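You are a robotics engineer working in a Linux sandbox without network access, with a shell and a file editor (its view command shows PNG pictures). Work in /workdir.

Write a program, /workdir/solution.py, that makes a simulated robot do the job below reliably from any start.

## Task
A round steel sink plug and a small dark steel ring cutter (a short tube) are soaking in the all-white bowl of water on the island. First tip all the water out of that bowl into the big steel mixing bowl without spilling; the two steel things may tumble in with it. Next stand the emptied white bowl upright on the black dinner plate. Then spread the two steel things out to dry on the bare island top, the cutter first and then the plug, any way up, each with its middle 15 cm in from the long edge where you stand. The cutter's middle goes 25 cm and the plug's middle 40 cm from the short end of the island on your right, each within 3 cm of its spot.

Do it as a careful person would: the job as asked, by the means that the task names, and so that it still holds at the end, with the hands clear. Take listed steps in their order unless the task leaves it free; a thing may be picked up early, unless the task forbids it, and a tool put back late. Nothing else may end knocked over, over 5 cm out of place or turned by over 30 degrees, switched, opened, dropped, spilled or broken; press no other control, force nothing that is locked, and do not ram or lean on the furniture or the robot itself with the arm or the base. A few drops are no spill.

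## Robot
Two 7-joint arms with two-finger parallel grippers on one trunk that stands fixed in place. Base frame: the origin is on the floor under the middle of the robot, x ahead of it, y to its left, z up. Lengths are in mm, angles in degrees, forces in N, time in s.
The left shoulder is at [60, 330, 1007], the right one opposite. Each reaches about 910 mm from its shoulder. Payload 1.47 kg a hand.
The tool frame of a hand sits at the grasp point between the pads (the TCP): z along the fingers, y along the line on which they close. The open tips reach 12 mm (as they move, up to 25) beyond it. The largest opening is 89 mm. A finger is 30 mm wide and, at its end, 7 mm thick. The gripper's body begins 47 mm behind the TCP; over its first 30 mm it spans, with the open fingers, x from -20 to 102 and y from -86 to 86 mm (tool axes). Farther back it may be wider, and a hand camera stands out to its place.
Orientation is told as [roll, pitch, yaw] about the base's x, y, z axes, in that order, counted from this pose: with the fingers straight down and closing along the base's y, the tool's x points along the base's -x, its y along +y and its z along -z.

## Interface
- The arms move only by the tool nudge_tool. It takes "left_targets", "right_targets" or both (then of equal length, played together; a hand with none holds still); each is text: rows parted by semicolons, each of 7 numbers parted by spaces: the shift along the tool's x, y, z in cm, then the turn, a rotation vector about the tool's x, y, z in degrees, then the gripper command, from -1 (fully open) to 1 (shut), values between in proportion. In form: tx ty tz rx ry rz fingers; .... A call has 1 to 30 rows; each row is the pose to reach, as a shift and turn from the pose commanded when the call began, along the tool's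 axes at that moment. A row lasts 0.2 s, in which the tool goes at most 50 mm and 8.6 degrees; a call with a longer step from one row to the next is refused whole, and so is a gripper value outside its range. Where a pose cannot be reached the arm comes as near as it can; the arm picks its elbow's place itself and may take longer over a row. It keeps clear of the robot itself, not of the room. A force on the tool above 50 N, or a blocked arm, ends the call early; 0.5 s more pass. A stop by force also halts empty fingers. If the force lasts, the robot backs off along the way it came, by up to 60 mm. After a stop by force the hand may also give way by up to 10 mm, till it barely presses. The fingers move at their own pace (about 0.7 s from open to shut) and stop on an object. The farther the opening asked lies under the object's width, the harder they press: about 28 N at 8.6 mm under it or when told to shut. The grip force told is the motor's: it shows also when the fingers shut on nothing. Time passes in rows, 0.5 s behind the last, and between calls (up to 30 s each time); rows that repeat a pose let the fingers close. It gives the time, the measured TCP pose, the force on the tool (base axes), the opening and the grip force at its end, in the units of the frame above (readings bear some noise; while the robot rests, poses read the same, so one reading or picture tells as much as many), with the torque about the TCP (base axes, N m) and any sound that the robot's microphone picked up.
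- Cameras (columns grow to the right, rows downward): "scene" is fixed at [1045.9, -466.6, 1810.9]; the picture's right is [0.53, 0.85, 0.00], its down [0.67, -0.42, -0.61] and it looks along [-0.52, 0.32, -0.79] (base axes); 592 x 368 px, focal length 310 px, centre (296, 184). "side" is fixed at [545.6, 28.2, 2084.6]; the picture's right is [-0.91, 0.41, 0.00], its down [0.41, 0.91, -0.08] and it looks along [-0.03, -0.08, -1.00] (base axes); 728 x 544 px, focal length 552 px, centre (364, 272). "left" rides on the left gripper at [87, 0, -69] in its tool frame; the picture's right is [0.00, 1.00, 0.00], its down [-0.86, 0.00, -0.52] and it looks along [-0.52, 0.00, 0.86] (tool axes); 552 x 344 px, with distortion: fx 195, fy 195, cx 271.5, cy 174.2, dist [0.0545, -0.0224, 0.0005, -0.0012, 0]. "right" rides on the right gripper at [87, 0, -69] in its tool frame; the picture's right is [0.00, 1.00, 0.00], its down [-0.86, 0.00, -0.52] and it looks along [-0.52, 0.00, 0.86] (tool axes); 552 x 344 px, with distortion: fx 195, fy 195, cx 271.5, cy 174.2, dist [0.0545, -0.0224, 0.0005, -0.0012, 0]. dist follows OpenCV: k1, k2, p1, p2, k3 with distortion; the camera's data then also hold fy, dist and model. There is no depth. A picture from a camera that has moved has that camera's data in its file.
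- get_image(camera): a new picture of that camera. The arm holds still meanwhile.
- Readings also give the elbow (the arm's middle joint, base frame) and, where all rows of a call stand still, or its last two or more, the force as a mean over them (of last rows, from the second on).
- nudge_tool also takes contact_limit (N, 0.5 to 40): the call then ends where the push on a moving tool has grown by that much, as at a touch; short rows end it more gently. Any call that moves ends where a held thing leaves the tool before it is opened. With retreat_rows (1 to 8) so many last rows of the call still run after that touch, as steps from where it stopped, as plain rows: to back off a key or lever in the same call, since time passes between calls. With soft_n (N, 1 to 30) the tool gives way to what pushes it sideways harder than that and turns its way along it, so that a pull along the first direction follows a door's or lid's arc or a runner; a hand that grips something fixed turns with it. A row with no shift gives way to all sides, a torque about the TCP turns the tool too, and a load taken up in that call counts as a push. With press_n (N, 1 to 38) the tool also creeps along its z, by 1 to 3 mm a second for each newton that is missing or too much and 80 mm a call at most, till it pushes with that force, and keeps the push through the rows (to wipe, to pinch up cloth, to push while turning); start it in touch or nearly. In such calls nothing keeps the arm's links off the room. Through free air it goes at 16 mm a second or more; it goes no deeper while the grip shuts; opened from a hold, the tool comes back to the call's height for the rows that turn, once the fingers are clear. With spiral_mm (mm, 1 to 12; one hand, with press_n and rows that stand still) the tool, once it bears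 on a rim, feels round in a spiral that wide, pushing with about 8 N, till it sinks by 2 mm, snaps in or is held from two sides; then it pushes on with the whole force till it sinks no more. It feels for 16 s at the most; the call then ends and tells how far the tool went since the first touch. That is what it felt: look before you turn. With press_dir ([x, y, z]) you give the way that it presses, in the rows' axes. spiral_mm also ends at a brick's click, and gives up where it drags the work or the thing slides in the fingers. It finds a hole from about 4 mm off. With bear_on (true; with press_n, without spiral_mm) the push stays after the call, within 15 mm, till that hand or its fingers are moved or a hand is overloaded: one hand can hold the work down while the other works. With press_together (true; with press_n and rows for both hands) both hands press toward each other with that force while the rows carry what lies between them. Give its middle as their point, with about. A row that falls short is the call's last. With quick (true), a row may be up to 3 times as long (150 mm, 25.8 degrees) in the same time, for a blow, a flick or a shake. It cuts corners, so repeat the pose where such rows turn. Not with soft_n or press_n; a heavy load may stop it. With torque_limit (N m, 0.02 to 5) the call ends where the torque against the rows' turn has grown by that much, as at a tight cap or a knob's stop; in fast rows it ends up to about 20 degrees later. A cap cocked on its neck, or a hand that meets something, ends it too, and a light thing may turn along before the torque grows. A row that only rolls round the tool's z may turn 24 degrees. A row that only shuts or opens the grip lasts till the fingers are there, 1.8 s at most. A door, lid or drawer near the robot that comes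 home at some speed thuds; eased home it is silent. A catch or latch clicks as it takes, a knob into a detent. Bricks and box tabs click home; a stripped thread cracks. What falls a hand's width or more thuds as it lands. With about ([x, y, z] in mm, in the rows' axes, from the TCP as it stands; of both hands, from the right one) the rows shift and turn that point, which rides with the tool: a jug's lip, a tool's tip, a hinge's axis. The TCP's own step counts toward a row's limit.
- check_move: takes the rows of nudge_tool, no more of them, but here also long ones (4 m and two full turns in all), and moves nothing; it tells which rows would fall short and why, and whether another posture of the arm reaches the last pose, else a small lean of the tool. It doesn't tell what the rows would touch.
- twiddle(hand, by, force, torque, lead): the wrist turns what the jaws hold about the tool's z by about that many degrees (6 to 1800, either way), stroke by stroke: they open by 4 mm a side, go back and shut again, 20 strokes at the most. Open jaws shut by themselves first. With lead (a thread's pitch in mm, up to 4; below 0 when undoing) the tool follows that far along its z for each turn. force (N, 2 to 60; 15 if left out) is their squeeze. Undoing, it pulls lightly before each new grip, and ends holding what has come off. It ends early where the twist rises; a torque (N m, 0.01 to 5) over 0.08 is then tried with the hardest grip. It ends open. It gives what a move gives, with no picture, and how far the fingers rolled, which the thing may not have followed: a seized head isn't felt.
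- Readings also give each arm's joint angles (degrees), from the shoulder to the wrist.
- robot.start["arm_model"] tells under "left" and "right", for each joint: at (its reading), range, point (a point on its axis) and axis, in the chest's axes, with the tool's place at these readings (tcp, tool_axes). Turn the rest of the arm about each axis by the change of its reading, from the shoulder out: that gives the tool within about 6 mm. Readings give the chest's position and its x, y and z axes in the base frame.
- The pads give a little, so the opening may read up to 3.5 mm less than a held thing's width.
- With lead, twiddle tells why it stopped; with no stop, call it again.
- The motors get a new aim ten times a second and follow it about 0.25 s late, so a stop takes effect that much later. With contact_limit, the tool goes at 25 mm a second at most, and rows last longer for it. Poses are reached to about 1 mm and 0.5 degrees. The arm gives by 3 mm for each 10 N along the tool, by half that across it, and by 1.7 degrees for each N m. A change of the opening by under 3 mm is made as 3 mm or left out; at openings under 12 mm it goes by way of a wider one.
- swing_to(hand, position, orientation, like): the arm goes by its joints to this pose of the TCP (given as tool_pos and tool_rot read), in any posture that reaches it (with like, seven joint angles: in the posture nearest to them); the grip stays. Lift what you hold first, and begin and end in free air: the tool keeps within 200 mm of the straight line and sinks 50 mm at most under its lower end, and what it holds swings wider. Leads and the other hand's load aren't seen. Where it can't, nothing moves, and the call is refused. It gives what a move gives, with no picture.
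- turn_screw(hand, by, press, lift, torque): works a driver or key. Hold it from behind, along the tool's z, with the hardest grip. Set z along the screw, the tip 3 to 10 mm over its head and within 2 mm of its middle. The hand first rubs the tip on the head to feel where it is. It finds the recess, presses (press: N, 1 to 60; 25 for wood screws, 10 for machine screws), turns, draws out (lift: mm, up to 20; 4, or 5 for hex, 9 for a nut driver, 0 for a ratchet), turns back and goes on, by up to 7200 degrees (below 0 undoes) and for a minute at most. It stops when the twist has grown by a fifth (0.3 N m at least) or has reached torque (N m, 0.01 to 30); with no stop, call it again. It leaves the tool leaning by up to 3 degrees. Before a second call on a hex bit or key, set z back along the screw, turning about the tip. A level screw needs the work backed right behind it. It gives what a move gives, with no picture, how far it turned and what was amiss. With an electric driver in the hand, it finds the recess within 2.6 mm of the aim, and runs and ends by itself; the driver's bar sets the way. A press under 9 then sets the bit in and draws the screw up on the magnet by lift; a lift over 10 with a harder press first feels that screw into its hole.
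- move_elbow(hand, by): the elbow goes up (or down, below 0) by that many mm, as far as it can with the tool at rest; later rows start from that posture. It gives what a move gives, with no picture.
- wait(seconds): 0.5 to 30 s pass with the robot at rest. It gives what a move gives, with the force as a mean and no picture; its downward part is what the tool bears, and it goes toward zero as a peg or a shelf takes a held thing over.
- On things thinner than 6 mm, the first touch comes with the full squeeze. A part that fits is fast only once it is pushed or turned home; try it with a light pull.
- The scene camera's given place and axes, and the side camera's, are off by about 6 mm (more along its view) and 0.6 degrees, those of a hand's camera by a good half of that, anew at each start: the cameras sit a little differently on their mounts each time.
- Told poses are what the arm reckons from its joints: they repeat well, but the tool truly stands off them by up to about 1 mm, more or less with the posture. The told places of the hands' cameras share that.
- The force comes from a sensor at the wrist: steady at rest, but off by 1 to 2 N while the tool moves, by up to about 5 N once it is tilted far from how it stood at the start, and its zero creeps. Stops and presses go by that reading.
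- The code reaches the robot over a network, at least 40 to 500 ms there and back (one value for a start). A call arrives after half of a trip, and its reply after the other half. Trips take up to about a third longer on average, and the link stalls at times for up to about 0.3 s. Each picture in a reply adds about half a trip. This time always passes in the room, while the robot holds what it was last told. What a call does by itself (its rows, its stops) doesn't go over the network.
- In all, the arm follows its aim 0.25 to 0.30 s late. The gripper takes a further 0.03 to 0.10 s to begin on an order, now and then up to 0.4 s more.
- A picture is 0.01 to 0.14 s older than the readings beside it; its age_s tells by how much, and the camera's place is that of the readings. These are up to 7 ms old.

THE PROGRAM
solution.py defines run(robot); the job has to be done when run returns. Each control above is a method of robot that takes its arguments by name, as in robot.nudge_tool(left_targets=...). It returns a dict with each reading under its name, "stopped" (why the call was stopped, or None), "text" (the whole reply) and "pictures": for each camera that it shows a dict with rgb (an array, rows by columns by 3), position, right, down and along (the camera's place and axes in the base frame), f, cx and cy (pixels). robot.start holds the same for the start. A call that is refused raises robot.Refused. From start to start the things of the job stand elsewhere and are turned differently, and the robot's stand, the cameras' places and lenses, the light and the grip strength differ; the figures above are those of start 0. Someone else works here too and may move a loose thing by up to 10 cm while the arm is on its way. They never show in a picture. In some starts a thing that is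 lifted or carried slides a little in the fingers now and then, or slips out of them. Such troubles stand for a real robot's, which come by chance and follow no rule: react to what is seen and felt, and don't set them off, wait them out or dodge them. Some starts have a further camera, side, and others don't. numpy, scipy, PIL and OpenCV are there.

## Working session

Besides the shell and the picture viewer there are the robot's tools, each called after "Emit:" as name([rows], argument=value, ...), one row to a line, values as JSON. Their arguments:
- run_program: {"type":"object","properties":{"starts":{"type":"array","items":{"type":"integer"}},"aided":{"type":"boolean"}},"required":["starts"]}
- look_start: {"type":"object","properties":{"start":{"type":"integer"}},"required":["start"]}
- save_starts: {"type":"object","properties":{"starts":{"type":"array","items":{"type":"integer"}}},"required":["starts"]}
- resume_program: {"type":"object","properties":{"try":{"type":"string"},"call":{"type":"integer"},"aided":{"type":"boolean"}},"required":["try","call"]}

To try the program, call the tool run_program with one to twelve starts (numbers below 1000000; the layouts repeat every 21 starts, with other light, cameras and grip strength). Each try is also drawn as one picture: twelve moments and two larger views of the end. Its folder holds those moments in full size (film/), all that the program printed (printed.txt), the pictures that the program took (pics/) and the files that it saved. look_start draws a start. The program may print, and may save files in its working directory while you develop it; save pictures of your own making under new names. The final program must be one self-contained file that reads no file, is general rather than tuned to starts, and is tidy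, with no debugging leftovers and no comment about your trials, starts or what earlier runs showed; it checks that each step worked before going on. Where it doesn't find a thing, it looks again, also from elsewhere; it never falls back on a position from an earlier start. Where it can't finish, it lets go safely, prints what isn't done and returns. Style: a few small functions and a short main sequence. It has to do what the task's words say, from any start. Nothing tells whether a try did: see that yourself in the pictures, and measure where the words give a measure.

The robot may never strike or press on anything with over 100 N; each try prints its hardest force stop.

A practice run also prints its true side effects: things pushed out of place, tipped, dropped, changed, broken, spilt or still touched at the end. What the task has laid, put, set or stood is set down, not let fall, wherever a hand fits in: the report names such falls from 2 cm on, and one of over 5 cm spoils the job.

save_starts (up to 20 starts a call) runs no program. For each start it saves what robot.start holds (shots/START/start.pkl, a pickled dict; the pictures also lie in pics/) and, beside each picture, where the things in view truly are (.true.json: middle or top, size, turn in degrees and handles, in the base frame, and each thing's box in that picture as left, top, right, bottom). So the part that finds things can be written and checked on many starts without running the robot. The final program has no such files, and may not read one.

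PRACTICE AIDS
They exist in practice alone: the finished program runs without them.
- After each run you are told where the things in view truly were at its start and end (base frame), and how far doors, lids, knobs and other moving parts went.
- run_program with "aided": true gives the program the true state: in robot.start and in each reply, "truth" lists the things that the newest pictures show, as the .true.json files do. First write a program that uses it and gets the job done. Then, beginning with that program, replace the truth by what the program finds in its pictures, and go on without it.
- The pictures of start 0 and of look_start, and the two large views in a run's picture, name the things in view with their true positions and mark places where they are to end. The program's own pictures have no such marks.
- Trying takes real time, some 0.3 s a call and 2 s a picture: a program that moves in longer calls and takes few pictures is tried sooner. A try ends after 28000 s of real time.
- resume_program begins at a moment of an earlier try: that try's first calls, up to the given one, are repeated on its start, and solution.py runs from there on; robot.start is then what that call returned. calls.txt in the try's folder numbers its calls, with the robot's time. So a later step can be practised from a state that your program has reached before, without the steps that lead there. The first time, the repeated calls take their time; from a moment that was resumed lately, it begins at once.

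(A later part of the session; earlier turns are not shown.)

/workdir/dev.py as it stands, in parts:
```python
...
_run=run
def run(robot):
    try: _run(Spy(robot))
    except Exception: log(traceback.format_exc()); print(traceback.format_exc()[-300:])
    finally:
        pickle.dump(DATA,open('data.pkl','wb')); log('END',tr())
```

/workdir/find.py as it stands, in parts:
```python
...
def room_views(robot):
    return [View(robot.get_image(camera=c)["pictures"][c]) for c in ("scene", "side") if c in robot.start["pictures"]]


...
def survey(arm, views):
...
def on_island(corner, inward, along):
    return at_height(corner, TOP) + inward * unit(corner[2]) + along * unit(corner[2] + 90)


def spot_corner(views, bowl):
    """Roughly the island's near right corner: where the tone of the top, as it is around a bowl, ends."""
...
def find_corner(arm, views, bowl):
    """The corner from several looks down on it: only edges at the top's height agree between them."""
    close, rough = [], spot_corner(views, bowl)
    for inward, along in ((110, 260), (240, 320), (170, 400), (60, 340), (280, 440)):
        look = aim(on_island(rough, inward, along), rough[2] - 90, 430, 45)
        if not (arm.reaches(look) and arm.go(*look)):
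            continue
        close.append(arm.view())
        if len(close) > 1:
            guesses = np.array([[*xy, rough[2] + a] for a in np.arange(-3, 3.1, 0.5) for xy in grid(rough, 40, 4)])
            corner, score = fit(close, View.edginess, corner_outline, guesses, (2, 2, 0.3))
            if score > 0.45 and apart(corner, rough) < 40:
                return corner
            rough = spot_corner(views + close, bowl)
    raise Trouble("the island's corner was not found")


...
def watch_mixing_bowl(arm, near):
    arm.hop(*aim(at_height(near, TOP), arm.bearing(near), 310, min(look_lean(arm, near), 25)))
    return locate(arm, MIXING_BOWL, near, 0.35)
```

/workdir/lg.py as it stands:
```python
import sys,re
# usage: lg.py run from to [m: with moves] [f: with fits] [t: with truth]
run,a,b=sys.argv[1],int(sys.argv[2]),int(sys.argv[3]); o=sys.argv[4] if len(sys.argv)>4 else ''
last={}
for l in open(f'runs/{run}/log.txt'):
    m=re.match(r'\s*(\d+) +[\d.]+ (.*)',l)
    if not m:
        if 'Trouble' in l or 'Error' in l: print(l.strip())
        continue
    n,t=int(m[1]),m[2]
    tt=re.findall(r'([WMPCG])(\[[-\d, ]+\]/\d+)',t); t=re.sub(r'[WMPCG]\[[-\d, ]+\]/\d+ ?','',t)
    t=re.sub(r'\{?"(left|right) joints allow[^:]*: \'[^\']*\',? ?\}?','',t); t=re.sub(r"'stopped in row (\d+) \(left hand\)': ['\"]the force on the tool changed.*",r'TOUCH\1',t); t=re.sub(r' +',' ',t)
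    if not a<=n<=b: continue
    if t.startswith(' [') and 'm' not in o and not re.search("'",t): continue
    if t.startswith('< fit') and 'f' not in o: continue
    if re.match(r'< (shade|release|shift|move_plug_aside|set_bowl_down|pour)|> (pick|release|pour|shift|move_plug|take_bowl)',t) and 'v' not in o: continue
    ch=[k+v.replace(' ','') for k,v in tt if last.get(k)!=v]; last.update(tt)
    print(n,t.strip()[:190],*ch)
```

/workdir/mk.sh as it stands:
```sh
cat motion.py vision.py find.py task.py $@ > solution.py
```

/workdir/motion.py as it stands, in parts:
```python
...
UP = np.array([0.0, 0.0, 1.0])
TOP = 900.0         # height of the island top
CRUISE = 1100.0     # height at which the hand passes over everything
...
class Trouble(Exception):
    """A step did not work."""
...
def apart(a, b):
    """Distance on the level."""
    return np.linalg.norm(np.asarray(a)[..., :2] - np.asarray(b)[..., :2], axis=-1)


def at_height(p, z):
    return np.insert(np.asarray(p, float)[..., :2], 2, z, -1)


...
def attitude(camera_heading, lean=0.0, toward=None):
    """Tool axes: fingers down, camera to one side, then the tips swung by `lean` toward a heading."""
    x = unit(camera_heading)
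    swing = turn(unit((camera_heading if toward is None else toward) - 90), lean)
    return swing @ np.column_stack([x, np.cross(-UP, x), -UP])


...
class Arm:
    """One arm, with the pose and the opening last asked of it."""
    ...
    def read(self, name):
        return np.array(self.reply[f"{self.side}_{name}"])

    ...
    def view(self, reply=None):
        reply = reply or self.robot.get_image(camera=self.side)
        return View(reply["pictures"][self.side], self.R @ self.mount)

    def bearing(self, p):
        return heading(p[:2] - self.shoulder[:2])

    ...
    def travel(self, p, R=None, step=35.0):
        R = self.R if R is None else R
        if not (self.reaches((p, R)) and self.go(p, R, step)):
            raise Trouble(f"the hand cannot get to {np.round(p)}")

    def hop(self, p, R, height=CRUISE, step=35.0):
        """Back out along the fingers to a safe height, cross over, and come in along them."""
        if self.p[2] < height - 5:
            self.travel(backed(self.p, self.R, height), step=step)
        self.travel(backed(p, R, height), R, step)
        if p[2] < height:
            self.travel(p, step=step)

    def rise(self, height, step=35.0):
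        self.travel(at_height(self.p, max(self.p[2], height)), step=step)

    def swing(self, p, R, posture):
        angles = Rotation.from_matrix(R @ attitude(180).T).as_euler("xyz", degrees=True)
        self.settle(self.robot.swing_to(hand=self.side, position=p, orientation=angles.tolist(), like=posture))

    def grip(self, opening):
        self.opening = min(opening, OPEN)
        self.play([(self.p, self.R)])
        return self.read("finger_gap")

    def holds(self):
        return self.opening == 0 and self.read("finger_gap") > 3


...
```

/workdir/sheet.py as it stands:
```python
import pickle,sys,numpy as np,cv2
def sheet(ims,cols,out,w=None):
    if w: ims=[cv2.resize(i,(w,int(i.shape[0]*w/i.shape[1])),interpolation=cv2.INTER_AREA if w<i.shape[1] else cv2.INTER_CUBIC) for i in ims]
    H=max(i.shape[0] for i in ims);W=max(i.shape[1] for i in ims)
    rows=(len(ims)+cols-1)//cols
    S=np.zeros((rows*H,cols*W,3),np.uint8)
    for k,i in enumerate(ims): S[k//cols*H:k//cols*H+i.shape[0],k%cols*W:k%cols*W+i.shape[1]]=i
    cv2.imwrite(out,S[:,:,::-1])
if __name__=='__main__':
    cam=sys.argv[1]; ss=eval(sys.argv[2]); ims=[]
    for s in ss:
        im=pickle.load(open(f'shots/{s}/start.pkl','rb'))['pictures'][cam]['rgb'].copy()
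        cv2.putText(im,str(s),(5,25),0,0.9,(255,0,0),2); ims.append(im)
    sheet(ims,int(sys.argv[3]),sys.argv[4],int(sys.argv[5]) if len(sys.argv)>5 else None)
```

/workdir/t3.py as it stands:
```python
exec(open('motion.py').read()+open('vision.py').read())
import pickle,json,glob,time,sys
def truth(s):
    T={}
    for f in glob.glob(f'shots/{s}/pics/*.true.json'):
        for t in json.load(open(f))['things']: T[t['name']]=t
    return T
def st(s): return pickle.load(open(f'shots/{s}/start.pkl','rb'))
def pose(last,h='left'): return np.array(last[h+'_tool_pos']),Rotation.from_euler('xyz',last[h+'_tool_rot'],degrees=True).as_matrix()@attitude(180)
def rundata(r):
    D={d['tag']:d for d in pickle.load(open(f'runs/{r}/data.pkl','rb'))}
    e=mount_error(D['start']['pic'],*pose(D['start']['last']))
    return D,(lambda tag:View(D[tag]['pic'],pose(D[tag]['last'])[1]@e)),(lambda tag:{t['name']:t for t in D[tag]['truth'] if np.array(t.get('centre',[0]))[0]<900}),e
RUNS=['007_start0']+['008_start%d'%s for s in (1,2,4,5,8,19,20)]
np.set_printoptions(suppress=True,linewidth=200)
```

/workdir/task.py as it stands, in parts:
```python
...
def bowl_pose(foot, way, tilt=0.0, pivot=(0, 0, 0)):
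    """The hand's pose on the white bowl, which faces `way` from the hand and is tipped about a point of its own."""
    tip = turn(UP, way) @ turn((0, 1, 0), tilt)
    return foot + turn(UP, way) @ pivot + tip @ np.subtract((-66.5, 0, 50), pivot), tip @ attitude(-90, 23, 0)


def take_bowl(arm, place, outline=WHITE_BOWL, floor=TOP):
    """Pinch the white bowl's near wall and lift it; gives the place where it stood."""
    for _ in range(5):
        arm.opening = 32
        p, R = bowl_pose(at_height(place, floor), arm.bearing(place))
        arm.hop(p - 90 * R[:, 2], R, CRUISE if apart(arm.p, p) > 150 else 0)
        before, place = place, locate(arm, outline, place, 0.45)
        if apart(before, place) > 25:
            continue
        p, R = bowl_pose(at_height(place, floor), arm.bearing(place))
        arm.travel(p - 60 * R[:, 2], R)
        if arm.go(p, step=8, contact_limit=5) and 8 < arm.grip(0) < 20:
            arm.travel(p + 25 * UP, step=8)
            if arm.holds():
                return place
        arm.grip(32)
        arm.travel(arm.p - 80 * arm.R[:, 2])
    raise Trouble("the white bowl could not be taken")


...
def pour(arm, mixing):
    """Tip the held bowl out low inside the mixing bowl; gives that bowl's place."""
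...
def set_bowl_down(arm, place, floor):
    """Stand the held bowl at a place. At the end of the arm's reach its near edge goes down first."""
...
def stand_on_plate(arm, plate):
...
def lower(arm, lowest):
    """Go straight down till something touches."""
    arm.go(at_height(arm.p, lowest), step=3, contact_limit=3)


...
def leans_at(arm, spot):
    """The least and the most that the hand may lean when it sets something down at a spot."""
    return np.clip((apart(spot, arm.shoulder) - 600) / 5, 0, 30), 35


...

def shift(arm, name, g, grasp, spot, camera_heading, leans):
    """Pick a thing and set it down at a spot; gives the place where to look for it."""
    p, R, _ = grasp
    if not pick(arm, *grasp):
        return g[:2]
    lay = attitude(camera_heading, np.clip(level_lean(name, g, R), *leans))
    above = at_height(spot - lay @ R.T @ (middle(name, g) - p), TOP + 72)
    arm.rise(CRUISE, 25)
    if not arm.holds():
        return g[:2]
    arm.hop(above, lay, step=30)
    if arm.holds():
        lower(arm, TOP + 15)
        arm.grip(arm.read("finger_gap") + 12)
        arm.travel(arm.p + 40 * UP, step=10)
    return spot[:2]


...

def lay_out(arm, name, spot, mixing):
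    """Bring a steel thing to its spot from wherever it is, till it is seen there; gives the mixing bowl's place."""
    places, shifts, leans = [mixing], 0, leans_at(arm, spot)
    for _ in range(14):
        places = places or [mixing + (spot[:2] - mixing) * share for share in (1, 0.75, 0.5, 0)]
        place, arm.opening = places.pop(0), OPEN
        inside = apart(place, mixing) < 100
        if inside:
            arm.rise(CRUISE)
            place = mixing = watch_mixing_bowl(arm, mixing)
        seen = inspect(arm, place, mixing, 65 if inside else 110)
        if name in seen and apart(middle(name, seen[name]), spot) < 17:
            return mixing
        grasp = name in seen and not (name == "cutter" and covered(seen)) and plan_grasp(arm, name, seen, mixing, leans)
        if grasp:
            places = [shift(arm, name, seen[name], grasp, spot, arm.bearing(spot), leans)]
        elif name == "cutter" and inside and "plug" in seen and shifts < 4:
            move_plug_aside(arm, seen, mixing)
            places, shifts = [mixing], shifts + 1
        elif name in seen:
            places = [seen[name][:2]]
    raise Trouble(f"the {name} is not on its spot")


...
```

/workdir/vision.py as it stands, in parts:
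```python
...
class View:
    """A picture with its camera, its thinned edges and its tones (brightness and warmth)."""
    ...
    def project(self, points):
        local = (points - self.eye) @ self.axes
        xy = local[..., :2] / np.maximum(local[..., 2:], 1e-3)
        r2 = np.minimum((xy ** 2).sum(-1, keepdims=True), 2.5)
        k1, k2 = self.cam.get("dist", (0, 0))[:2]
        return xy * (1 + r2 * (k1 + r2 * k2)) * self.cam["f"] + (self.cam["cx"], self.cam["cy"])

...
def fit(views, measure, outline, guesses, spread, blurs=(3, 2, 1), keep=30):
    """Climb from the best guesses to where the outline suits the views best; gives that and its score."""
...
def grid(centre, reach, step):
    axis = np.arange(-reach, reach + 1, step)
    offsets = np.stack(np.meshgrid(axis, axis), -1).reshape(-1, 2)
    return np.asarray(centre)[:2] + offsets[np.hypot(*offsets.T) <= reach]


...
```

View /workdir/v/c1.png

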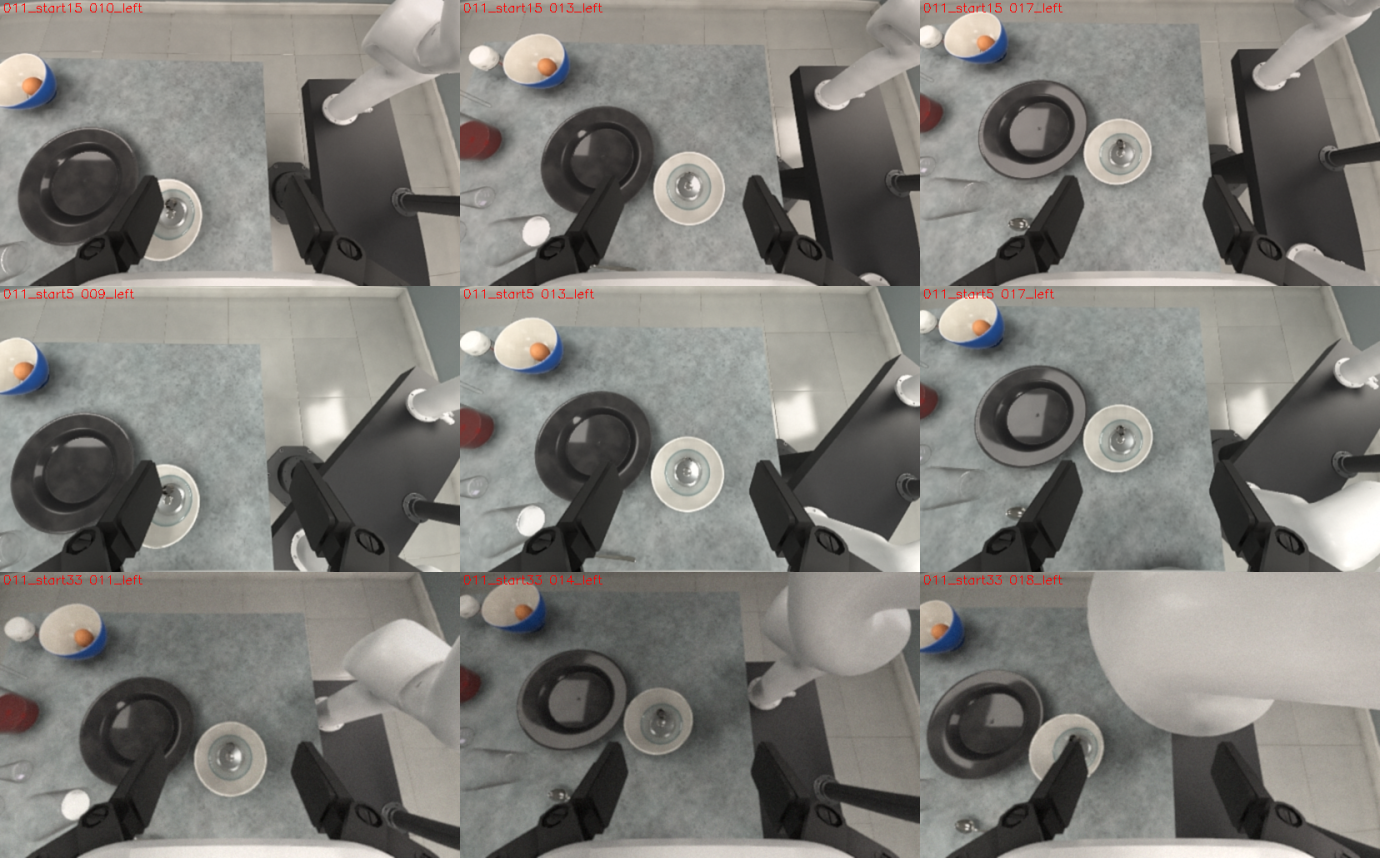

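```bash
cd /workdir && python3 - <<'E'
s=open('find.py').read()
s=s.replace('''        if len(close) > 1:
            guesses = np.array([[*xy, rough[2] + a] for a in np.arange(-3, 3.1, 0.5) for xy in grid(rough, 40, 4)])
            corner, score = fit(close, View.edginess, corner_outline, guesses, (2, 2, 0.3))
            if score > 0.45 and apart(corner, rough) < 40:
                return corner
            rough = spot_corner(views + close, bowl)
''','''        if len(close) > 1:
            rough = spot_corner(views + close, bowl)
            guesses = np.array([[*xy, rough[2] + a] for a in np.arange(-3, 3.1, 0.5) for xy in grid(rough, 40, 4)])
            corner, score = fit(close, View.edginess, corner_outline, guesses, (2, 2, 0.3))
            if score > 0.18 and apart(corner, rough) < 14:
                return corner
''')
open('find.py','w').write(s)
s=open('task.py').read()
s=s.replace('''def lay_out(arm, name, spot, mixing):
    """Bring a steel thing to its spot from wherever it is, till it is seen there; gives the mixing bowl's place."""
    places, shifts, leans = [mixing], 0, leans_at(arm, spot)''','''def lay_out(arm, name, place, spot, mixing):
    """Bring a steel thing to its spot from wherever it is, till it is seen there; gives the mixing bowl's place."""
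    places, shifts, leans = [place], 0, leans_at(arm, spot)''')
s=s[:s.index('def run(robot)')]+'''def let_go(arm, bare):
    """Set whatever the hand holds down on a bare place, and lift the hand clear."""
    if arm.holds():
        arm.rise(CRUISE + 50, 20)
        if arm.read("finger_gap") < 16.5:
            arm.travel(*bowl_pose(at_height(bare, TOP + 150), arm.bearing(bare)), step=20)
            set_bowl_down(arm, bare, TOP)
        else:
            arm.hop(at_height(bare, TOP + 72), attitude(arm.bearing(bare), 15), step=20)
            release(arm)
    arm.rise(CRUISE + 50, 20)


def run(robot):
    todo = ["empty the white bowl", "stand it on the plate", "lay out the cutter", "lay out the plug"]
    arm, other, white = Arm(robot, "left"), Arm(robot, "right"), None
    try:
        views = [arm.view(robot.start), other.view(robot.start)] + room_views(robot)
        other.swing([90, -690, 1280], attitude(185), [-85, -10, 0, 80, 0, 100, -90])
        arm.swing([450, 300, 1230], attitude(0, 25), [0, -25, 0, 110, 0, 70, 0])
        white, plate, mixing, upturned = survey(arm, views)
        corner = find_corner(arm, views, white)
        if upturned:
            raise Trouble("upturned")
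        mixing = watch_mixing_bowl(arm, mixing)
        white = take_bowl(arm, white)
        mixing = pour(arm, mixing)
        todo.pop(0)
        stand_on_plate(arm, plate)
        todo.pop(0)
        spots = {"cutter": on_island(corner, 150, 250), "plug": on_island(corner, 150, 400)}
        for name, spot in spots.items():
            mixing = lay_out(arm, name, mixing, spot, mixing)
            todo.pop(0)
        todo.append("check that the cutter has stayed on its spot")
        lay_out(arm, "cutter", spots["cutter"], spots["cutter"], mixing)
    except (Trouble, robot.Refused) as trouble:
        print(f"Stopped: {trouble}. Not done: {'; '.join(todo)}.")
    try:
        let_go(arm, white)
    except (Trouble, robot.Refused) as trouble:
        print(f"The hand is not clear: {trouble}.")
'''
s=s.replace('''    if arm.holds():
        lower(arm, TOP + 15)
        arm.grip(arm.read("finger_gap") + 12)
        arm.travel(arm.p + 40 * UP, step=10)
    return spot[:2]
''','''    if arm.holds():
        release(arm)
    return spot[:2]
''').replace('''def shift(arm, name''','''def release(arm):
    """Set the held steel thing down right under the hand."""
    lower(arm, TOP + 15)
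    arm.grip(arm.read("finger_gap") + 12)
    arm.travel(arm.p + 40 * UP, step=10)


def shift(arm, name''')
open('task.py','w').write(s)
E
sh mk.sh dev.py
```

```text
(no output)
```

Emit:
run_program(starts=[12,2,3,6,7,8,9,10], aided=true)

```text
start 12: the program ran to its end; ended at 565 s after 302 calls; force stops 0; side effects: none; picture: runs/012_start12/film.png
truly, at the start (base frame, mm): cereal bowl middle [410.0, -180.0, 934.0], turned -90.0 degrees; steel mixing bowl middle [342.0, 276.0, 962.0], turned 5.0 degrees; dinner plate middle [630.0, -250.0, 912.0], turned -90.0 degrees; dark steel cookie cutter middle [410.0, -202.0, 930.0], turned -90.0 degrees; concrete island top top [614.0, 480.0, 900.0], turned -90.0 degrees; plug middle [410.0, -180.0, 921.0], turned -90.0 degrees; teaspoon middle [590.0, -10.0, 907.0], turned -10.0 degrees
truly, at the end (base frame, mm): cereal bowl middle [639.0, -254.0, 940.0], turned -76.0 degrees; steel mixing bowl middle [343.0, 277.0, 962.0], turned 5.0 degrees; dinner plate middle [630.0, -250.0, 912.0], turned -90.0 degrees; dark steel cookie cutter middle [356.0, -286.0, 910.0], turned 8.0 degrees; concrete island top top [614.0, 480.0, 900.0], turned -90.0 degrees; plug middle [368.0, 278.0, 919.0], turned -82.0 degrees; teaspoon middle [590.0, -10.0, 907.0], turned -10.0 degrees; top right island unit pan drawer middle [531.0, -225.0, 767.0], slid to 0.0 (shut 0.0, open 685.0)
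truly, parts that move: top right island unit pan drawer slides from 0 (shut) to 685 (open) mm: 0 at the start, 0 to 0 on the way, 0 at the end
Stopped: the hand cannot get to [ 304. -291. 1100.]. Not done: lay out the cutter; lay out the plug.

start 2: the program ran to its end; ended at 322 s after 218 calls; force stops 0; side effects: none; picture: runs/012_start2/film.png
truly, at the start (base frame, mm): cereal bowl middle [610.0, 70.0, 934.0], turned -90.0 degrees; steel mixing bowl middle [535.0, 370.0, 962.0], turned 106.0 degrees; dinner plate middle [737.0, -166.0, 912.0], turned 92.0 degrees; dark steel cookie cutter middle [610.0, 48.0, 930.0], turned -90.0 degrees; concrete island top top [814.0, 730.0, 900.0], turned -90.0 degrees; plug middle [610.0, 70.0, 921.0], turned -90.0 degrees
truly, at the end (base frame, mm): cereal bowl middle [733.0, -163.0, 940.0], turned -101.0 degrees; steel mixing bowl middle [534.0, 368.0, 962.0], turned 103.0 degrees; dinner plate middle [737.0, -166.0, 912.0], turned 92.0 degrees; dark steel cookie cutter middle [532.0, -114.0, 910.0], turned -43.0 degrees; concrete island top top [814.0, 730.0, 900.0], turned -90.0 degrees; plug middle [530.0, 38.0, 913.0], turned -138.0 degrees
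truly, parts that move: top right island unit pan drawer slides from 0 (shut) to 685 (open) mm: 0 at the start, 0 to 0 on the way, 0 at the end; middle right island unit pan drawer slides from 0 (shut) to 685 (open) mm: 0 at the start, 0 to 0 on the way, 0 at the end

start 3: the program ran to its end; ended at 524 s after 361 calls; force stops 0; side effects: none; picture: runs/012_start3/film.png
truly, at the start (base frame, mm): cereal bowl middle [560.0, -30.0, 934.0], turned -90.0 degrees; steel mixing bowl middle [477.0, 312.0, 962.0], turned -80.0 degrees; dinner plate middle [780.0, -100.0, 912.0], turned -90.0 degrees; dark steel cookie cutter middle [560.0, -52.0, 930.0], turned -90.0 degrees; concrete island top top [764.0, 630.0, 900.0], turned -90.0 degrees; plug middle [560.0, -30.0, 921.0], turned -90.0 degrees
truly, at the end (base frame, mm): cereal bowl middle [778.0, -94.0, 940.0], turned -82.0 degrees; steel mixing bowl middle [494.0, 306.0, 962.0], turned -78.0 degrees; dinner plate middle [780.0, -100.0, 912.0], turned -90.0 degrees; dark steel cookie cutter middle [481.0, -211.0, 910.0], turned -142.0 degrees; plug middle [480.0, -62.0, 913.0], turned 166.0 degrees
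truly, parts that move: top right island unit pan drawer slides from 0 (shut) to 685 (open) mm: 0 at the start, 0 to 0 on the way, 0 at the end; middle right island unit pan drawer slides from 0 (shut) to 685 (open) mm: 0 at the start, 0 to 0 on the way, 0 at the end

start 6: the program ran to its end; ended at 326 s after 217 calls; force stops 0; side effects: none; picture: runs/012_start6/film.png
truly, at the start (base frame, mm): cereal bowl middle [560.0, 70.0, 934.0], turned -90.0 degrees; steel mixing bowl middle [495.0, 420.0, 962.0], turned -74.0 degrees; dinner plate middle [780.0, 0.0, 912.0], turned -90.0 degrees; dark steel cookie cutter middle [560.0, 48.0, 930.0], turned -90.0 degrees; concrete island top top [764.0, 730.0, 900.0], turned -90.0 degrees; plug middle [560.0, 70.0, 921.0], turned -90.0 degrees
truly, at the end (base frame, mm): cereal bowl middle [788.0, -1.0, 940.0], turned -86.0 degrees; steel mixing bowl middle [495.0, 420.0, 962.0], turned -74.0 degrees; dinner plate middle [780.0, 0.0, 912.0], turned -90.0 degrees; dark steel cookie cutter middle [484.0, -107.0, 910.0], turned 135.0 degrees; concrete island top top [764.0, 730.0, 900.0], turned -90.0 degrees; plug middle [481.0, 43.0, 917.0], turned -119.0 degrees
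truly, parts that move: top right island unit pan drawer slides from 0 (shut) to 685 (open) mm: 0 at the start, 0 to 0 on the way, 0 at the end; middle right island unit pan drawer slides from 0 (shut) to 685 (open) mm: 0 at the start, 0 to 0 on the way, 0 at the end

start 7: the program ran to its end; ended at 277 s after 132 calls; force stops 0; side effects: ring cutter on the floor; picture: runs/012_start7/film.png
truly, at the start (base frame, mm): cereal bowl middle [560.0, 70.0, 934.0], turned -90.0 degrees; steel mixing bowl middle [449.0, 412.0, 962.0], turned 16.0 degrees; dinner plate middle [780.0, 0.0, 912.0], turned -90.0 degrees; dark steel cookie cutter middle [560.0, 48.0, 930.0], turned -90.0 degrees; concrete island top top [764.0, 730.0, 900.0], turned -90.0 degrees; plug middle [560.0, 70.0, 921.0], turned -90.0 degrees
truly, at the end (base frame, mm): cereal bowl middle [791.0, -3.0, 940.0], turned -89.0 degrees; steel mixing bowl middle [449.0, 412.0, 962.0], turned 16.0 degrees; dinner plate middle [780.0, 0.0, 912.0], turned -90.0 degrees; dark steel cookie cutter middle [187.0, 193.0, 10.0], turned -123.0 degrees; concrete island top top [764.0, 730.0, 900.0], turned -90.0 degrees; plug middle [461.0, 394.0, 921.0], turned 48.0 degrees
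truly, parts that move: top right island unit pan drawer slides from 0 (shut) to 685 (open) mm: 0 at the start, 0 to 0 on the way, 0 at the end; middle right island unit pan drawer slides from 0 (shut) to 685 (open) mm: 0 at the start, 0 to 0 on the way, 0 at the end; right middle island unit door turns from 0 (shut) to 108 (open) degrees: 0 at the start, 0 to 0 on the way, 0 at the end
Stopped: the hand cannot get to [ 437.  -70. 1100.]. Not done: lay out the cutter; lay out the plug.

start 8: the program ran to its end; ended at 363 s after 248 calls; force stops 0; side effects: none; picture: runs/012_start8/film.png
truly, at the start (base frame, mm): cereal bowl middle [610.0, 20.0, 934.0], turned -90.0 degrees; steel mixing bowl middle [535.0, 476.0, 962.0], turned 63.0 degrees; dinner plate middle [830.0, -50.0, 912.0], turned -90.0 degrees; dark steel cookie cutter middle [610.0, -2.0, 930.0], turned -90.0 degrees; concrete island top top [814.0, 680.0, 900.0], turned -90.0 degrees; plug middle [610.0, 20.0, 921.0], turned -90.0 degrees
truly, at the end (base frame, mm): cereal bowl middle [823.0, -45.0, 940.0], turned -88.0 degrees; steel mixing bowl middle [535.0, 476.0, 962.0], turned 63.0 degrees; dinner plate middle [830.0, -50.0, 912.0], turned -90.0 degrees; dark steel cookie cutter middle [471.0, -162.0, 910.0], turned 26.0 degrees; concrete island top top [814.0, 680.0, 900.0], turned -90.0 degrees; plug middle [542.0, 451.0, 920.0], turned 54.0 degrees; top right island unit pan drawer middle [731.0, -25.0, 767.0], slid to 0.0 (shut 0.0, open 685.0)
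truly, parts that move: top right island unit pan drawer slides from 0 (shut) to 685 (open) mm: 0 at the start, 0 to 0 on the way, 0 at the end; middle right island unit pan drawer slides from 0 (shut) to 685 (open) mm: 0 at the start, 0 to 0 on the way, 0 at the end; right middle island unit door turns from 0 (shut) to 108 (open) degrees: 0 at the start, 0 to 0 on the way, 0 at the end
Stopped: the hand cannot get to [ 505. -140. 1100.]. Not done: lay out the cutter; lay out the plug.

start 9: the program ran to its end; ended at 568 s after 363 calls; force stops 0; side effects: none; picture: runs/012_start9/film.png
truly, at the start (base frame, mm): cereal bowl middle [560.0, 70.0, 934.0], turned -90.0 degrees; steel mixing bowl middle [514.0, 475.0, 962.0], turned -17.0 degrees; dinner plate middle [780.0, 0.0, 912.0], turned -90.0 degrees; dark steel cookie cutter middle [560.0, 48.0, 930.0], turned -90.0 degrees; concrete island top top [764.0, 730.0, 900.0], turned -90.0 degrees; plug middle [560.0, 70.0, 921.0], turned -90.0 degrees
truly, at the end (base frame, mm): cereal bowl middle [785.0, -2.0, 940.0], turned -88.0 degrees; steel mixing bowl middle [514.0, 475.0, 962.0], turned -17.0 degrees; dinner plate middle [780.0, 0.0, 912.0], turned -90.0 degrees; dark steel cookie cutter middle [548.0, 506.0, 919.0], turned -122.0 degrees; concrete island top top [764.0, 730.0, 900.0], turned -90.0 degrees; plug middle [497.0, 492.0, 919.0], turned -154.0 degrees
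truly, parts that move: top right island unit pan drawer slides from 0 (shut) to 685 (open) mm: 0 at the start, 0 to 0 on the way, 0 at the end; middle right island unit pan drawer slides from 0 (shut) to 685 (open) mm: 0 at the start, 0 to 0 on the way, 0 at the end
Stopped: the cutter is not on its spot. Not done: lay out the cutter; lay out the plug.

start 10: the program ran to its end; ended at 263 s after 177 calls; force stops 0; side effects: none; picture: runs/012_start10/film.png
truly, at the start (base frame, mm): cereal bowl middle [610.0, 70.0, 934.0], turned -90.0 degrees; steel mixing bowl middle [536.0, 393.0, 962.0], turned 172.0 degrees; dinner plate middle [830.0, 0.0, 912.0], turned -90.0 degrees; dark steel cookie cutter middle [610.0, 48.0, 930.0], turned -90.0 degrees; concrete island top top [814.0, 730.0, 900.0], turned -90.0 degrees; plug middle [610.0, 70.0, 921.0], turned -90.0 degrees
truly, at the end (base frame, mm): cereal bowl middle [830.0, 1.0, 940.0], turned -93.0 degrees; steel mixing bowl middle [536.0, 393.0, 962.0], turned 172.0 degrees; dinner plate middle [830.0, 0.0, 912.0], turned -90.0 degrees; dark steel cookie cutter middle [529.0, -113.0, 910.0], turned 46.0 degrees; concrete island top top [814.0, 730.0, 900.0], turned -90.0 degrees; plug middle [529.0, 37.0, 913.0], turned 35.0 degrees
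truly, parts that move: top right island unit pan drawer slides from 0 (shut) to 685 (open) mm: 0 at the start, 0 to 0 on the way, 0 at the end; middle right island unit pan drawer slides from 0 (shut) to 685 (open) mm: 0 at the start, 0 to 0 on the way, 0 at the end
```

```bash
cd /workdir; python3 lg.py 012_start7 85 400; echo; python3 lg.py 012_start7 108 135 m | cut -c1-170
```

```text
89 < pick True W[452,400,1089]/3 M[449,412,962]/0 P[780,0,912]/0 C[565,46,1089]/0 G[457,430,955]/140
106 < locate [451. 413.3] G[461,394,921]/139
117 < spot_steel {plug:[464.97 401.47 929.36 -0.24 -0.59 -0.77] cutter:[433.29 450.58 913.41 0.3 0.95 0. ]}
117 < covered False
118 < plan_grasp ([434.1 444.5 936.2] R(y71 l25) 20)
126 < pick True
130 [ 436 25 1099] F [-0.3, 0.2, 0.0] gap 0.0 q [17, -18, 22, 120, 0, 53, 14] 'heard': 'thud', 'stopped in row 21 (left hand)': 'the held thing left the tool; the commanded pose is now the measu
130 > let_go (. [560. 68.6])
132 < let_go None
132 END

108 [ 381 398 1080] F [-0.4, 0.0, -0.1] gap 88.9 q [0, -52, -8, 147, -10, 59, 8] W[452,400,1089]/3 M[449,412,962]/0 P[780,0,912]/0 C[565,46,1089]/0 G[461,394,921]/139
110 [ 406 404 1025] F [-0.4, 0.2, -0.1] gap 88.9 q [-1, -45, -10, 153, -11, 47, 9]
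113 [ 417 449 1026] F [-0.5, 0.0, 0.1] gap 88.9 q [-2, -41, -16, 150, -12, 45, 2]
116 [ 433 366 1026] F [-1.0, 0.3, -0.1] gap 88.9 q [1, -39, -5, 150, -10, 45, 14]
117 < spot_steel {plug:[464.97 401.47 929.36 -0.24 -0.59 -0.77] cutter:[433.29 450.58 913.41 0.3 0.95 0. ]}
117 < covered False
118 < plan_grasp ([434.1 444.5 936.2] R(y71 l25) 20)
120 [ 433 366 1070] F [-0.6, 0.3, -0.2] gap 88.9 q [2, -40, -4, 143, -9, 52, 14]
122 [ 438 443 1070] F [-0.5, 0.1, -0.2] gap 35.6 q [-22, -22, 16, 125, -20, 72, 70]
123 [438 443 970] F [-0.3, 0.1, -0.2] gap 35.6 q [-22, -18, 17, 138, -23, 57, 77]
124 [434 444 936] F [-0.3, 0.5, -0.3] gap 35.6 q [-23, -16, 17, 142, -26, 52, 80]
125 [434 444 936] F [-0.3, 0.4, -0.3] gap 19.5 q [-23, -16, 17, 142, -26, 52, 80]
126 [438 444 971] F [-0.4, 0.2, -0.1] gap 19.5 q [-22, -18, 17, 138, -23, 57, 77]
126 < pick True
128 [ 438 443 1100] F [-0.2, 0.0, -0.4] gap 19.5 q [-22, -22, 15, 120, -19, 77, 68]
130 [ 436 25 1099] F [-0.3, 0.2, 0.0] gap 0.0 q [17, -18, 22, 120, 0, 53, 14] 'heard': 'thud', 'stopped in row 21 (left hand)': 'the held thing left the tool; the command
130 > let_go (. [560. 68.6])
132 [ 436 25 1150] F [-0.6, 0.1, -0.1] gap 0.0 q [17, -17, 22, 112, 0, 61, 14]
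132 < let_go None
132 END
```

```bash
cd /workdir && python3 lg.py 012_start8 75 400 | cut -c1-200
```

```text
82 < spot_steel {} W[823,-45,940]/0 M[535,476,962]/0 P[830,-50,912]/0 C[612,-3,1068]/13 G[606,23,1064]/13
95 < spot_steel {}
108 < spot_steel {}
121 < spot_steel {}
128 < locate [535.2 476.6]
139 < spot_steel {}
152 < spot_steel {}
165 < spot_steel {}
178 < spot_steel {}
185 < locate [535.4 476.6]
196 < spot_steel {plug:[530.67 498.3 921.03 -0.34 -0.3 0.89]}
197 < plan_grasp ([519.2 488.3 951. ] R(y13 l25) 19)
205 < pick True
222 < locate [535.5 476.3]
233 < spot_steel {plug:[542.42 451.61 909.53 -0.07 0.13 0.99] cutter:[537.07 518.14 913. 0.52 -0.86 0.05]}
233 < covered False
234 < plan_grasp ([537.2 509.5 935.5] R(y-58 l11) 20)
242 < pick True
246 [ 505 -80 1098] F [0.6, 0.1, -0.4] gap 0.0 q [36, 13, 7, 84, -2, 68, -4] 'heard': 'thud', 'stopped in row 29 (left hand)': 'the held thing left the tool; the commanded pose is now the measur C[465
246 > let_go (. [612.2 21.8])
248 < let_go None C[471,-162,910]/90
248 END
```

```bash
cd /workdir && python3 lg.py 012_start9 70 400 | cut -c1-200; echo; python3 lg.py 012_start12 70 400 | cut -c1-200;  echo; python3 lg.py 012_start3 70 400 | cut -c1-200
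```

```text
71 < locate [512.8 475. ] W[785,-2,940]/0 M[514,475,962]/0 P[780,0,912]/0 C[562,47,1088]/0 G[562,69,1080]/0
82 < spot_steel {plug:[480.06 506.11 918.76 0.33 -0.21 0.92]}
83 < plan_grasp ([491. 498.4 950.3] R(y-122 l23) 19)
92 < pick True
110 < locate [512.5 475.1]
121 < spot_steel {plug:[530.15 455.59 907.24 -0.02 0.08 1. ]}
122 < plan_grasp ([530.7 456.6 941.9] R(y122 l3) 19)
130 < pick True
147 < locate [512.4 474.9]
158 < spot_steel {plug:[496.27 492.75 908.2 0.05 -0.04 1. ]}
159 < plan_grasp ([497.7 492.3 942.3] R(y-70 l2) 19)
167 < pick True
185 < locate [512. 474.8]
196 < spot_steel {plug:[529.02 456.39 907. 0.01 0.04 1. ]}
197 < plan_grasp ([530.5 456.4 940.7] R(y131 l2) 19)
206 < pick True
223 < locate [512.6 474.6]
234 < spot_steel {plug:[495.88 492.14 907.78 0.04 -0.02 1. ]}
247 < spot_steel {}
260 < spot_steel {}
273 < spot_steel {}
280 < locate [512.5 474.8]
291 < spot_steel {plug:[495.78 492.43 908.35 0.02 -0. 1. ]}
304 < spot_steel {}
317 < spot_steel {}
330 < spot_steel {}
337 < locate [512.3 474.8]
348 < spot_steel {plug:[495.57 492.13 907.64 0.04 -0.01 1. ]}
361 < spot_steel {}
361 > let_go (. [559. 70.1])
363 < let_go None
363 END

70 < locate [342. 276.7] W[639,-254,940]/0 M[343,277,962]/0 P[630,-250,912]/0 C[412,-204,1085]/2 G[412,-181,1077]/2
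81 < spot_steel {plug:[321.1 273.36 918.14 0.4 0.06 0.92]}
82 < plan_grasp ([334.1 275.7 948.5] R(y125 l24) 19)
91 < pick True
109 < locate [342.5 276.8]
120 < spot_steel {plug:[364.18 280.41 907. -0.03 -0. 1. ] cutter:[295.82 277.93 913.9 0.45 -0.67 0.59]}
120 < covered False
120 < plan_grasp None
121 < plan_grasp ([362.4 279.6 940.9] R(y-136 l2) 19)
129 < pick True
146 < locate [342.6 277. ]
157 < spot_steel {plug:[366.03 276.96 908.68 -0.1 0.02 1. ] cutter:[295.18 277.79 913. 0.46 -0.67 0.59]}
157 < covered False
157 < plan_grasp None
158 < plan_grasp ([361.6 276.1 942.2] R(y-128 l5) 19)
166 < pick True
183 < locate [342.6 276.7]
194 < spot_steel {plug:[365.5 277.55 908.5 -0.07 0.04 1. ] cutter:[295.39 277.2 913. 0.36 0.56 0.75]}
194 < covered False
194 < plan_grasp None
195 < plan_grasp ([363.9 277.2 943. ] R(y118 l4) 19)
204 < pick True
222 < locate [343. 276.5]
233 < spot_steel {plug:[367.32 278.36 908.73 -0.1 0.02 1. ] cutter:[295.75 276.93 913. -0.21 0.97 -0.08]}
233 < covered False
233 < plan_grasp None
240 < locate [342.8 277. ]
251 < spot_steel {plug:[367.39 278.04 908.79 -0.09 -0. 1. ] cutter:[296.18 277.03 913.38 -0.37 -0.57 -0.73]}
251 < covered False
251 < plan_grasp None
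258 < locate [342.6 277.1]
269 < spot_steel {plug:[367.3 278.49 908.03 -0.08 0.02 1. ] cutter:[295.87 278.08 913.3 0.45 -0.67 0.58]}
269 < covered False
269 < plan_grasp None
276 < locate [342.9 277. ]
287 < spot_steel {plug:[367.08 278.14 907.95 -0.09 0.02 1. ] cutter:[296.49 277.88 914.22 0.46 -0.66 0.59]}
287 < covered False
288 < plan_grasp ([306.7 273.2 936.3] R(y-71 l20) 20)
296 < pick True
300 [ 304 -182 1100] F [-0.1, -0.2, -0.4] gap 0.0 q [56, 0, 6, 102, 8, 56, -10] 'heard': 'thud', 'stopped in row 23 (left hand)': 'the held thing left the tool; the commanded pose is now the mea C[356
300 > let_go (. [ 411. -179.4])
302 < let_go None C[356,-286,910]/90
302 END

80 < spot_steel {plug:[468.96 339.07 924.84 0.58 0.04 0.82]} W[477,296,1091]/0 M[477,312,962]/0 P[780,-100,912]/0 C[563,-55,1087]/1 G[474,337,934]/34
81 < plan_grasp ([489.7 342.9 951.8] R(y-115 l41) 19)
87 < pick False M[479,312,964]/1 G[475,337,935]/35
95 < locate [494.5 308.7] M[494,306,962]/0 G[492,331,933]/31
106 < spot_steel {plug:[486.38 332.95 923.71 0.53 0.06 0.85]}
107 < plan_grasp ([503. 332.6 955.4] R(y-138 l26) 19)
116 < pick True G[498,323,965]/30
134 < locate [494.5 308.8] G[502,285,917]/0
145 < spot_steel {plug:[502.4 286.98 907. -0.04 0.04 1. ] cutter:[468.82 342.56 913. 0.64 -0.77 0.04]}
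145 < covered False
146 < plan_grasp ([473. 336.8 933.7] R(y130 l8) 20)
155 < pick False
163 < locate [494.5 308.8]
174 < spot_steel {plug:[502.49 286.86 907. -0.03 0.03 1. ] cutter:[467.98 343.7 913. 0.57 -0.77 -0.29]}
174 < covered False
175 < plan_grasp ([473.6 336.2 935.5] R(y126 l8) 20)
184 < pick False
192 < locate [494.4 308.7]
203 < spot_steel {plug:[502.3 286.82 907. -0.04 -0.01 1. ] cutter:[468.42 343.24 913.04 0.51 -0.6 0.62]}
203 < covered False
204 < plan_grasp ([471.5 337.7 935.7] R(y134 l10) 20)
213 < pick False
221 < locate [494.4 308.8]
232 < spot_steel {plug:[502.39 286.86 907. -0.04 -0. 1. ] cutter:[468.68 342.76 913. -0.62 0.78 -0. ]}
232 < covered False
233 < plan_grasp ([472.8 336.8 934.7] R(y128 l8) 20)
242 < pick False M[494,307,962]/0
250 < locate [494.5 308.5]
261 < spot_steel {plug:[502.38 286.65 907. -0.03 -0.03 1. ] cutter:[468.71 342.98 913. 0.48 -0.61 0.63]}
261 < covered False
262 < plan_grasp ([472.8 337.2 935. ] R(y130 l11) 20)
272 < pick True
296 < spot_steel {cutter:[ 481.16 -210.56 909.91 0.61 -0.78 0.15]} C[481,-211,910]/90
296 < lay_out [494.5 308.5]
296 > lay_out (. plug [494.5 308.5] [480.5 -62.9 900. ] [494.5 308.5])
303 < locate [494.5 308.4]
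314 < spot_steel {plug:[502.37 286.7 907. -0.05 -0. 1. ]}
315 < plan_grasp ([500.8 286.8 940.4] R(y65 l3) 19)
323 < pick True M[494,306,962]/0 G[501,285,952]/0
346 < spot_steel {plug:[480.35 -60.45 903. 0.01 -0.04 1. ]} G[480,-62,913]/0
346 < lay_out [494.5 308.4]
346 > lay_out (. cutter [ 481.7 -212.9 900. ] [ 481.7 -212.9 900. ] [494.5 308.4])
359 < spot_steel {cutter:[ 481.39 -210.56 910.16 0.62 -0.78 0.12]}
359 < lay_out [494.5 308.4]
359 > let_go (. [561.1 -29.9])
361 < let_go None
361 END
```

```bash
cd /workdir && cat > crop.py <<'E'
exec(open('t3.py').read()); exec(open('find.py').read())
from sheet import sheet
def load(run):
    D=pickle.load(open(f'runs/{run}/data.pkl','rb')); return D
def looks(run,n):
    D=[d for d in load(run) if d['cam']=='left' and d['n']<=n][-3:]
    return D
def crop(d,xyz,half=55,z=4):
    v=View(d['pic']); c=v.project(np.array(xyz,float)).round().astype(int)
    im=np.pad(d['pic']['rgb'],((200,200),(200,200),(0,0)))[c[1]+200-half:c[1]+200+half,c[0]+200-half:c[0]+200+half]
    return cv2.resize(im,None,fx=z,fy=z,interpolation=cv2.INTER_CUBIC)
if __name__=='__main__':
    ims=[]
    for a in sys.argv[2:]:
        run,n=a.split(':')
        for d in looks(run,int(n)):
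            m=d['truth']['steel mixing bowl']['centre']; im=crop(d,[m[0],m[1],915],75,3); cv2.putText(im,a,(3,14),0,0.5,(255,0,0),1); ims.append(im)
    sheet(ims,3,sys.argv[1])
E
python3 crop.py v/c1.png 012_start9:234 012_start12:287 012_start3:174;  python3 crop.py v/c2.png 012_start7:117 012_start8:233 012_start8:82
```

```text
(no output)
```

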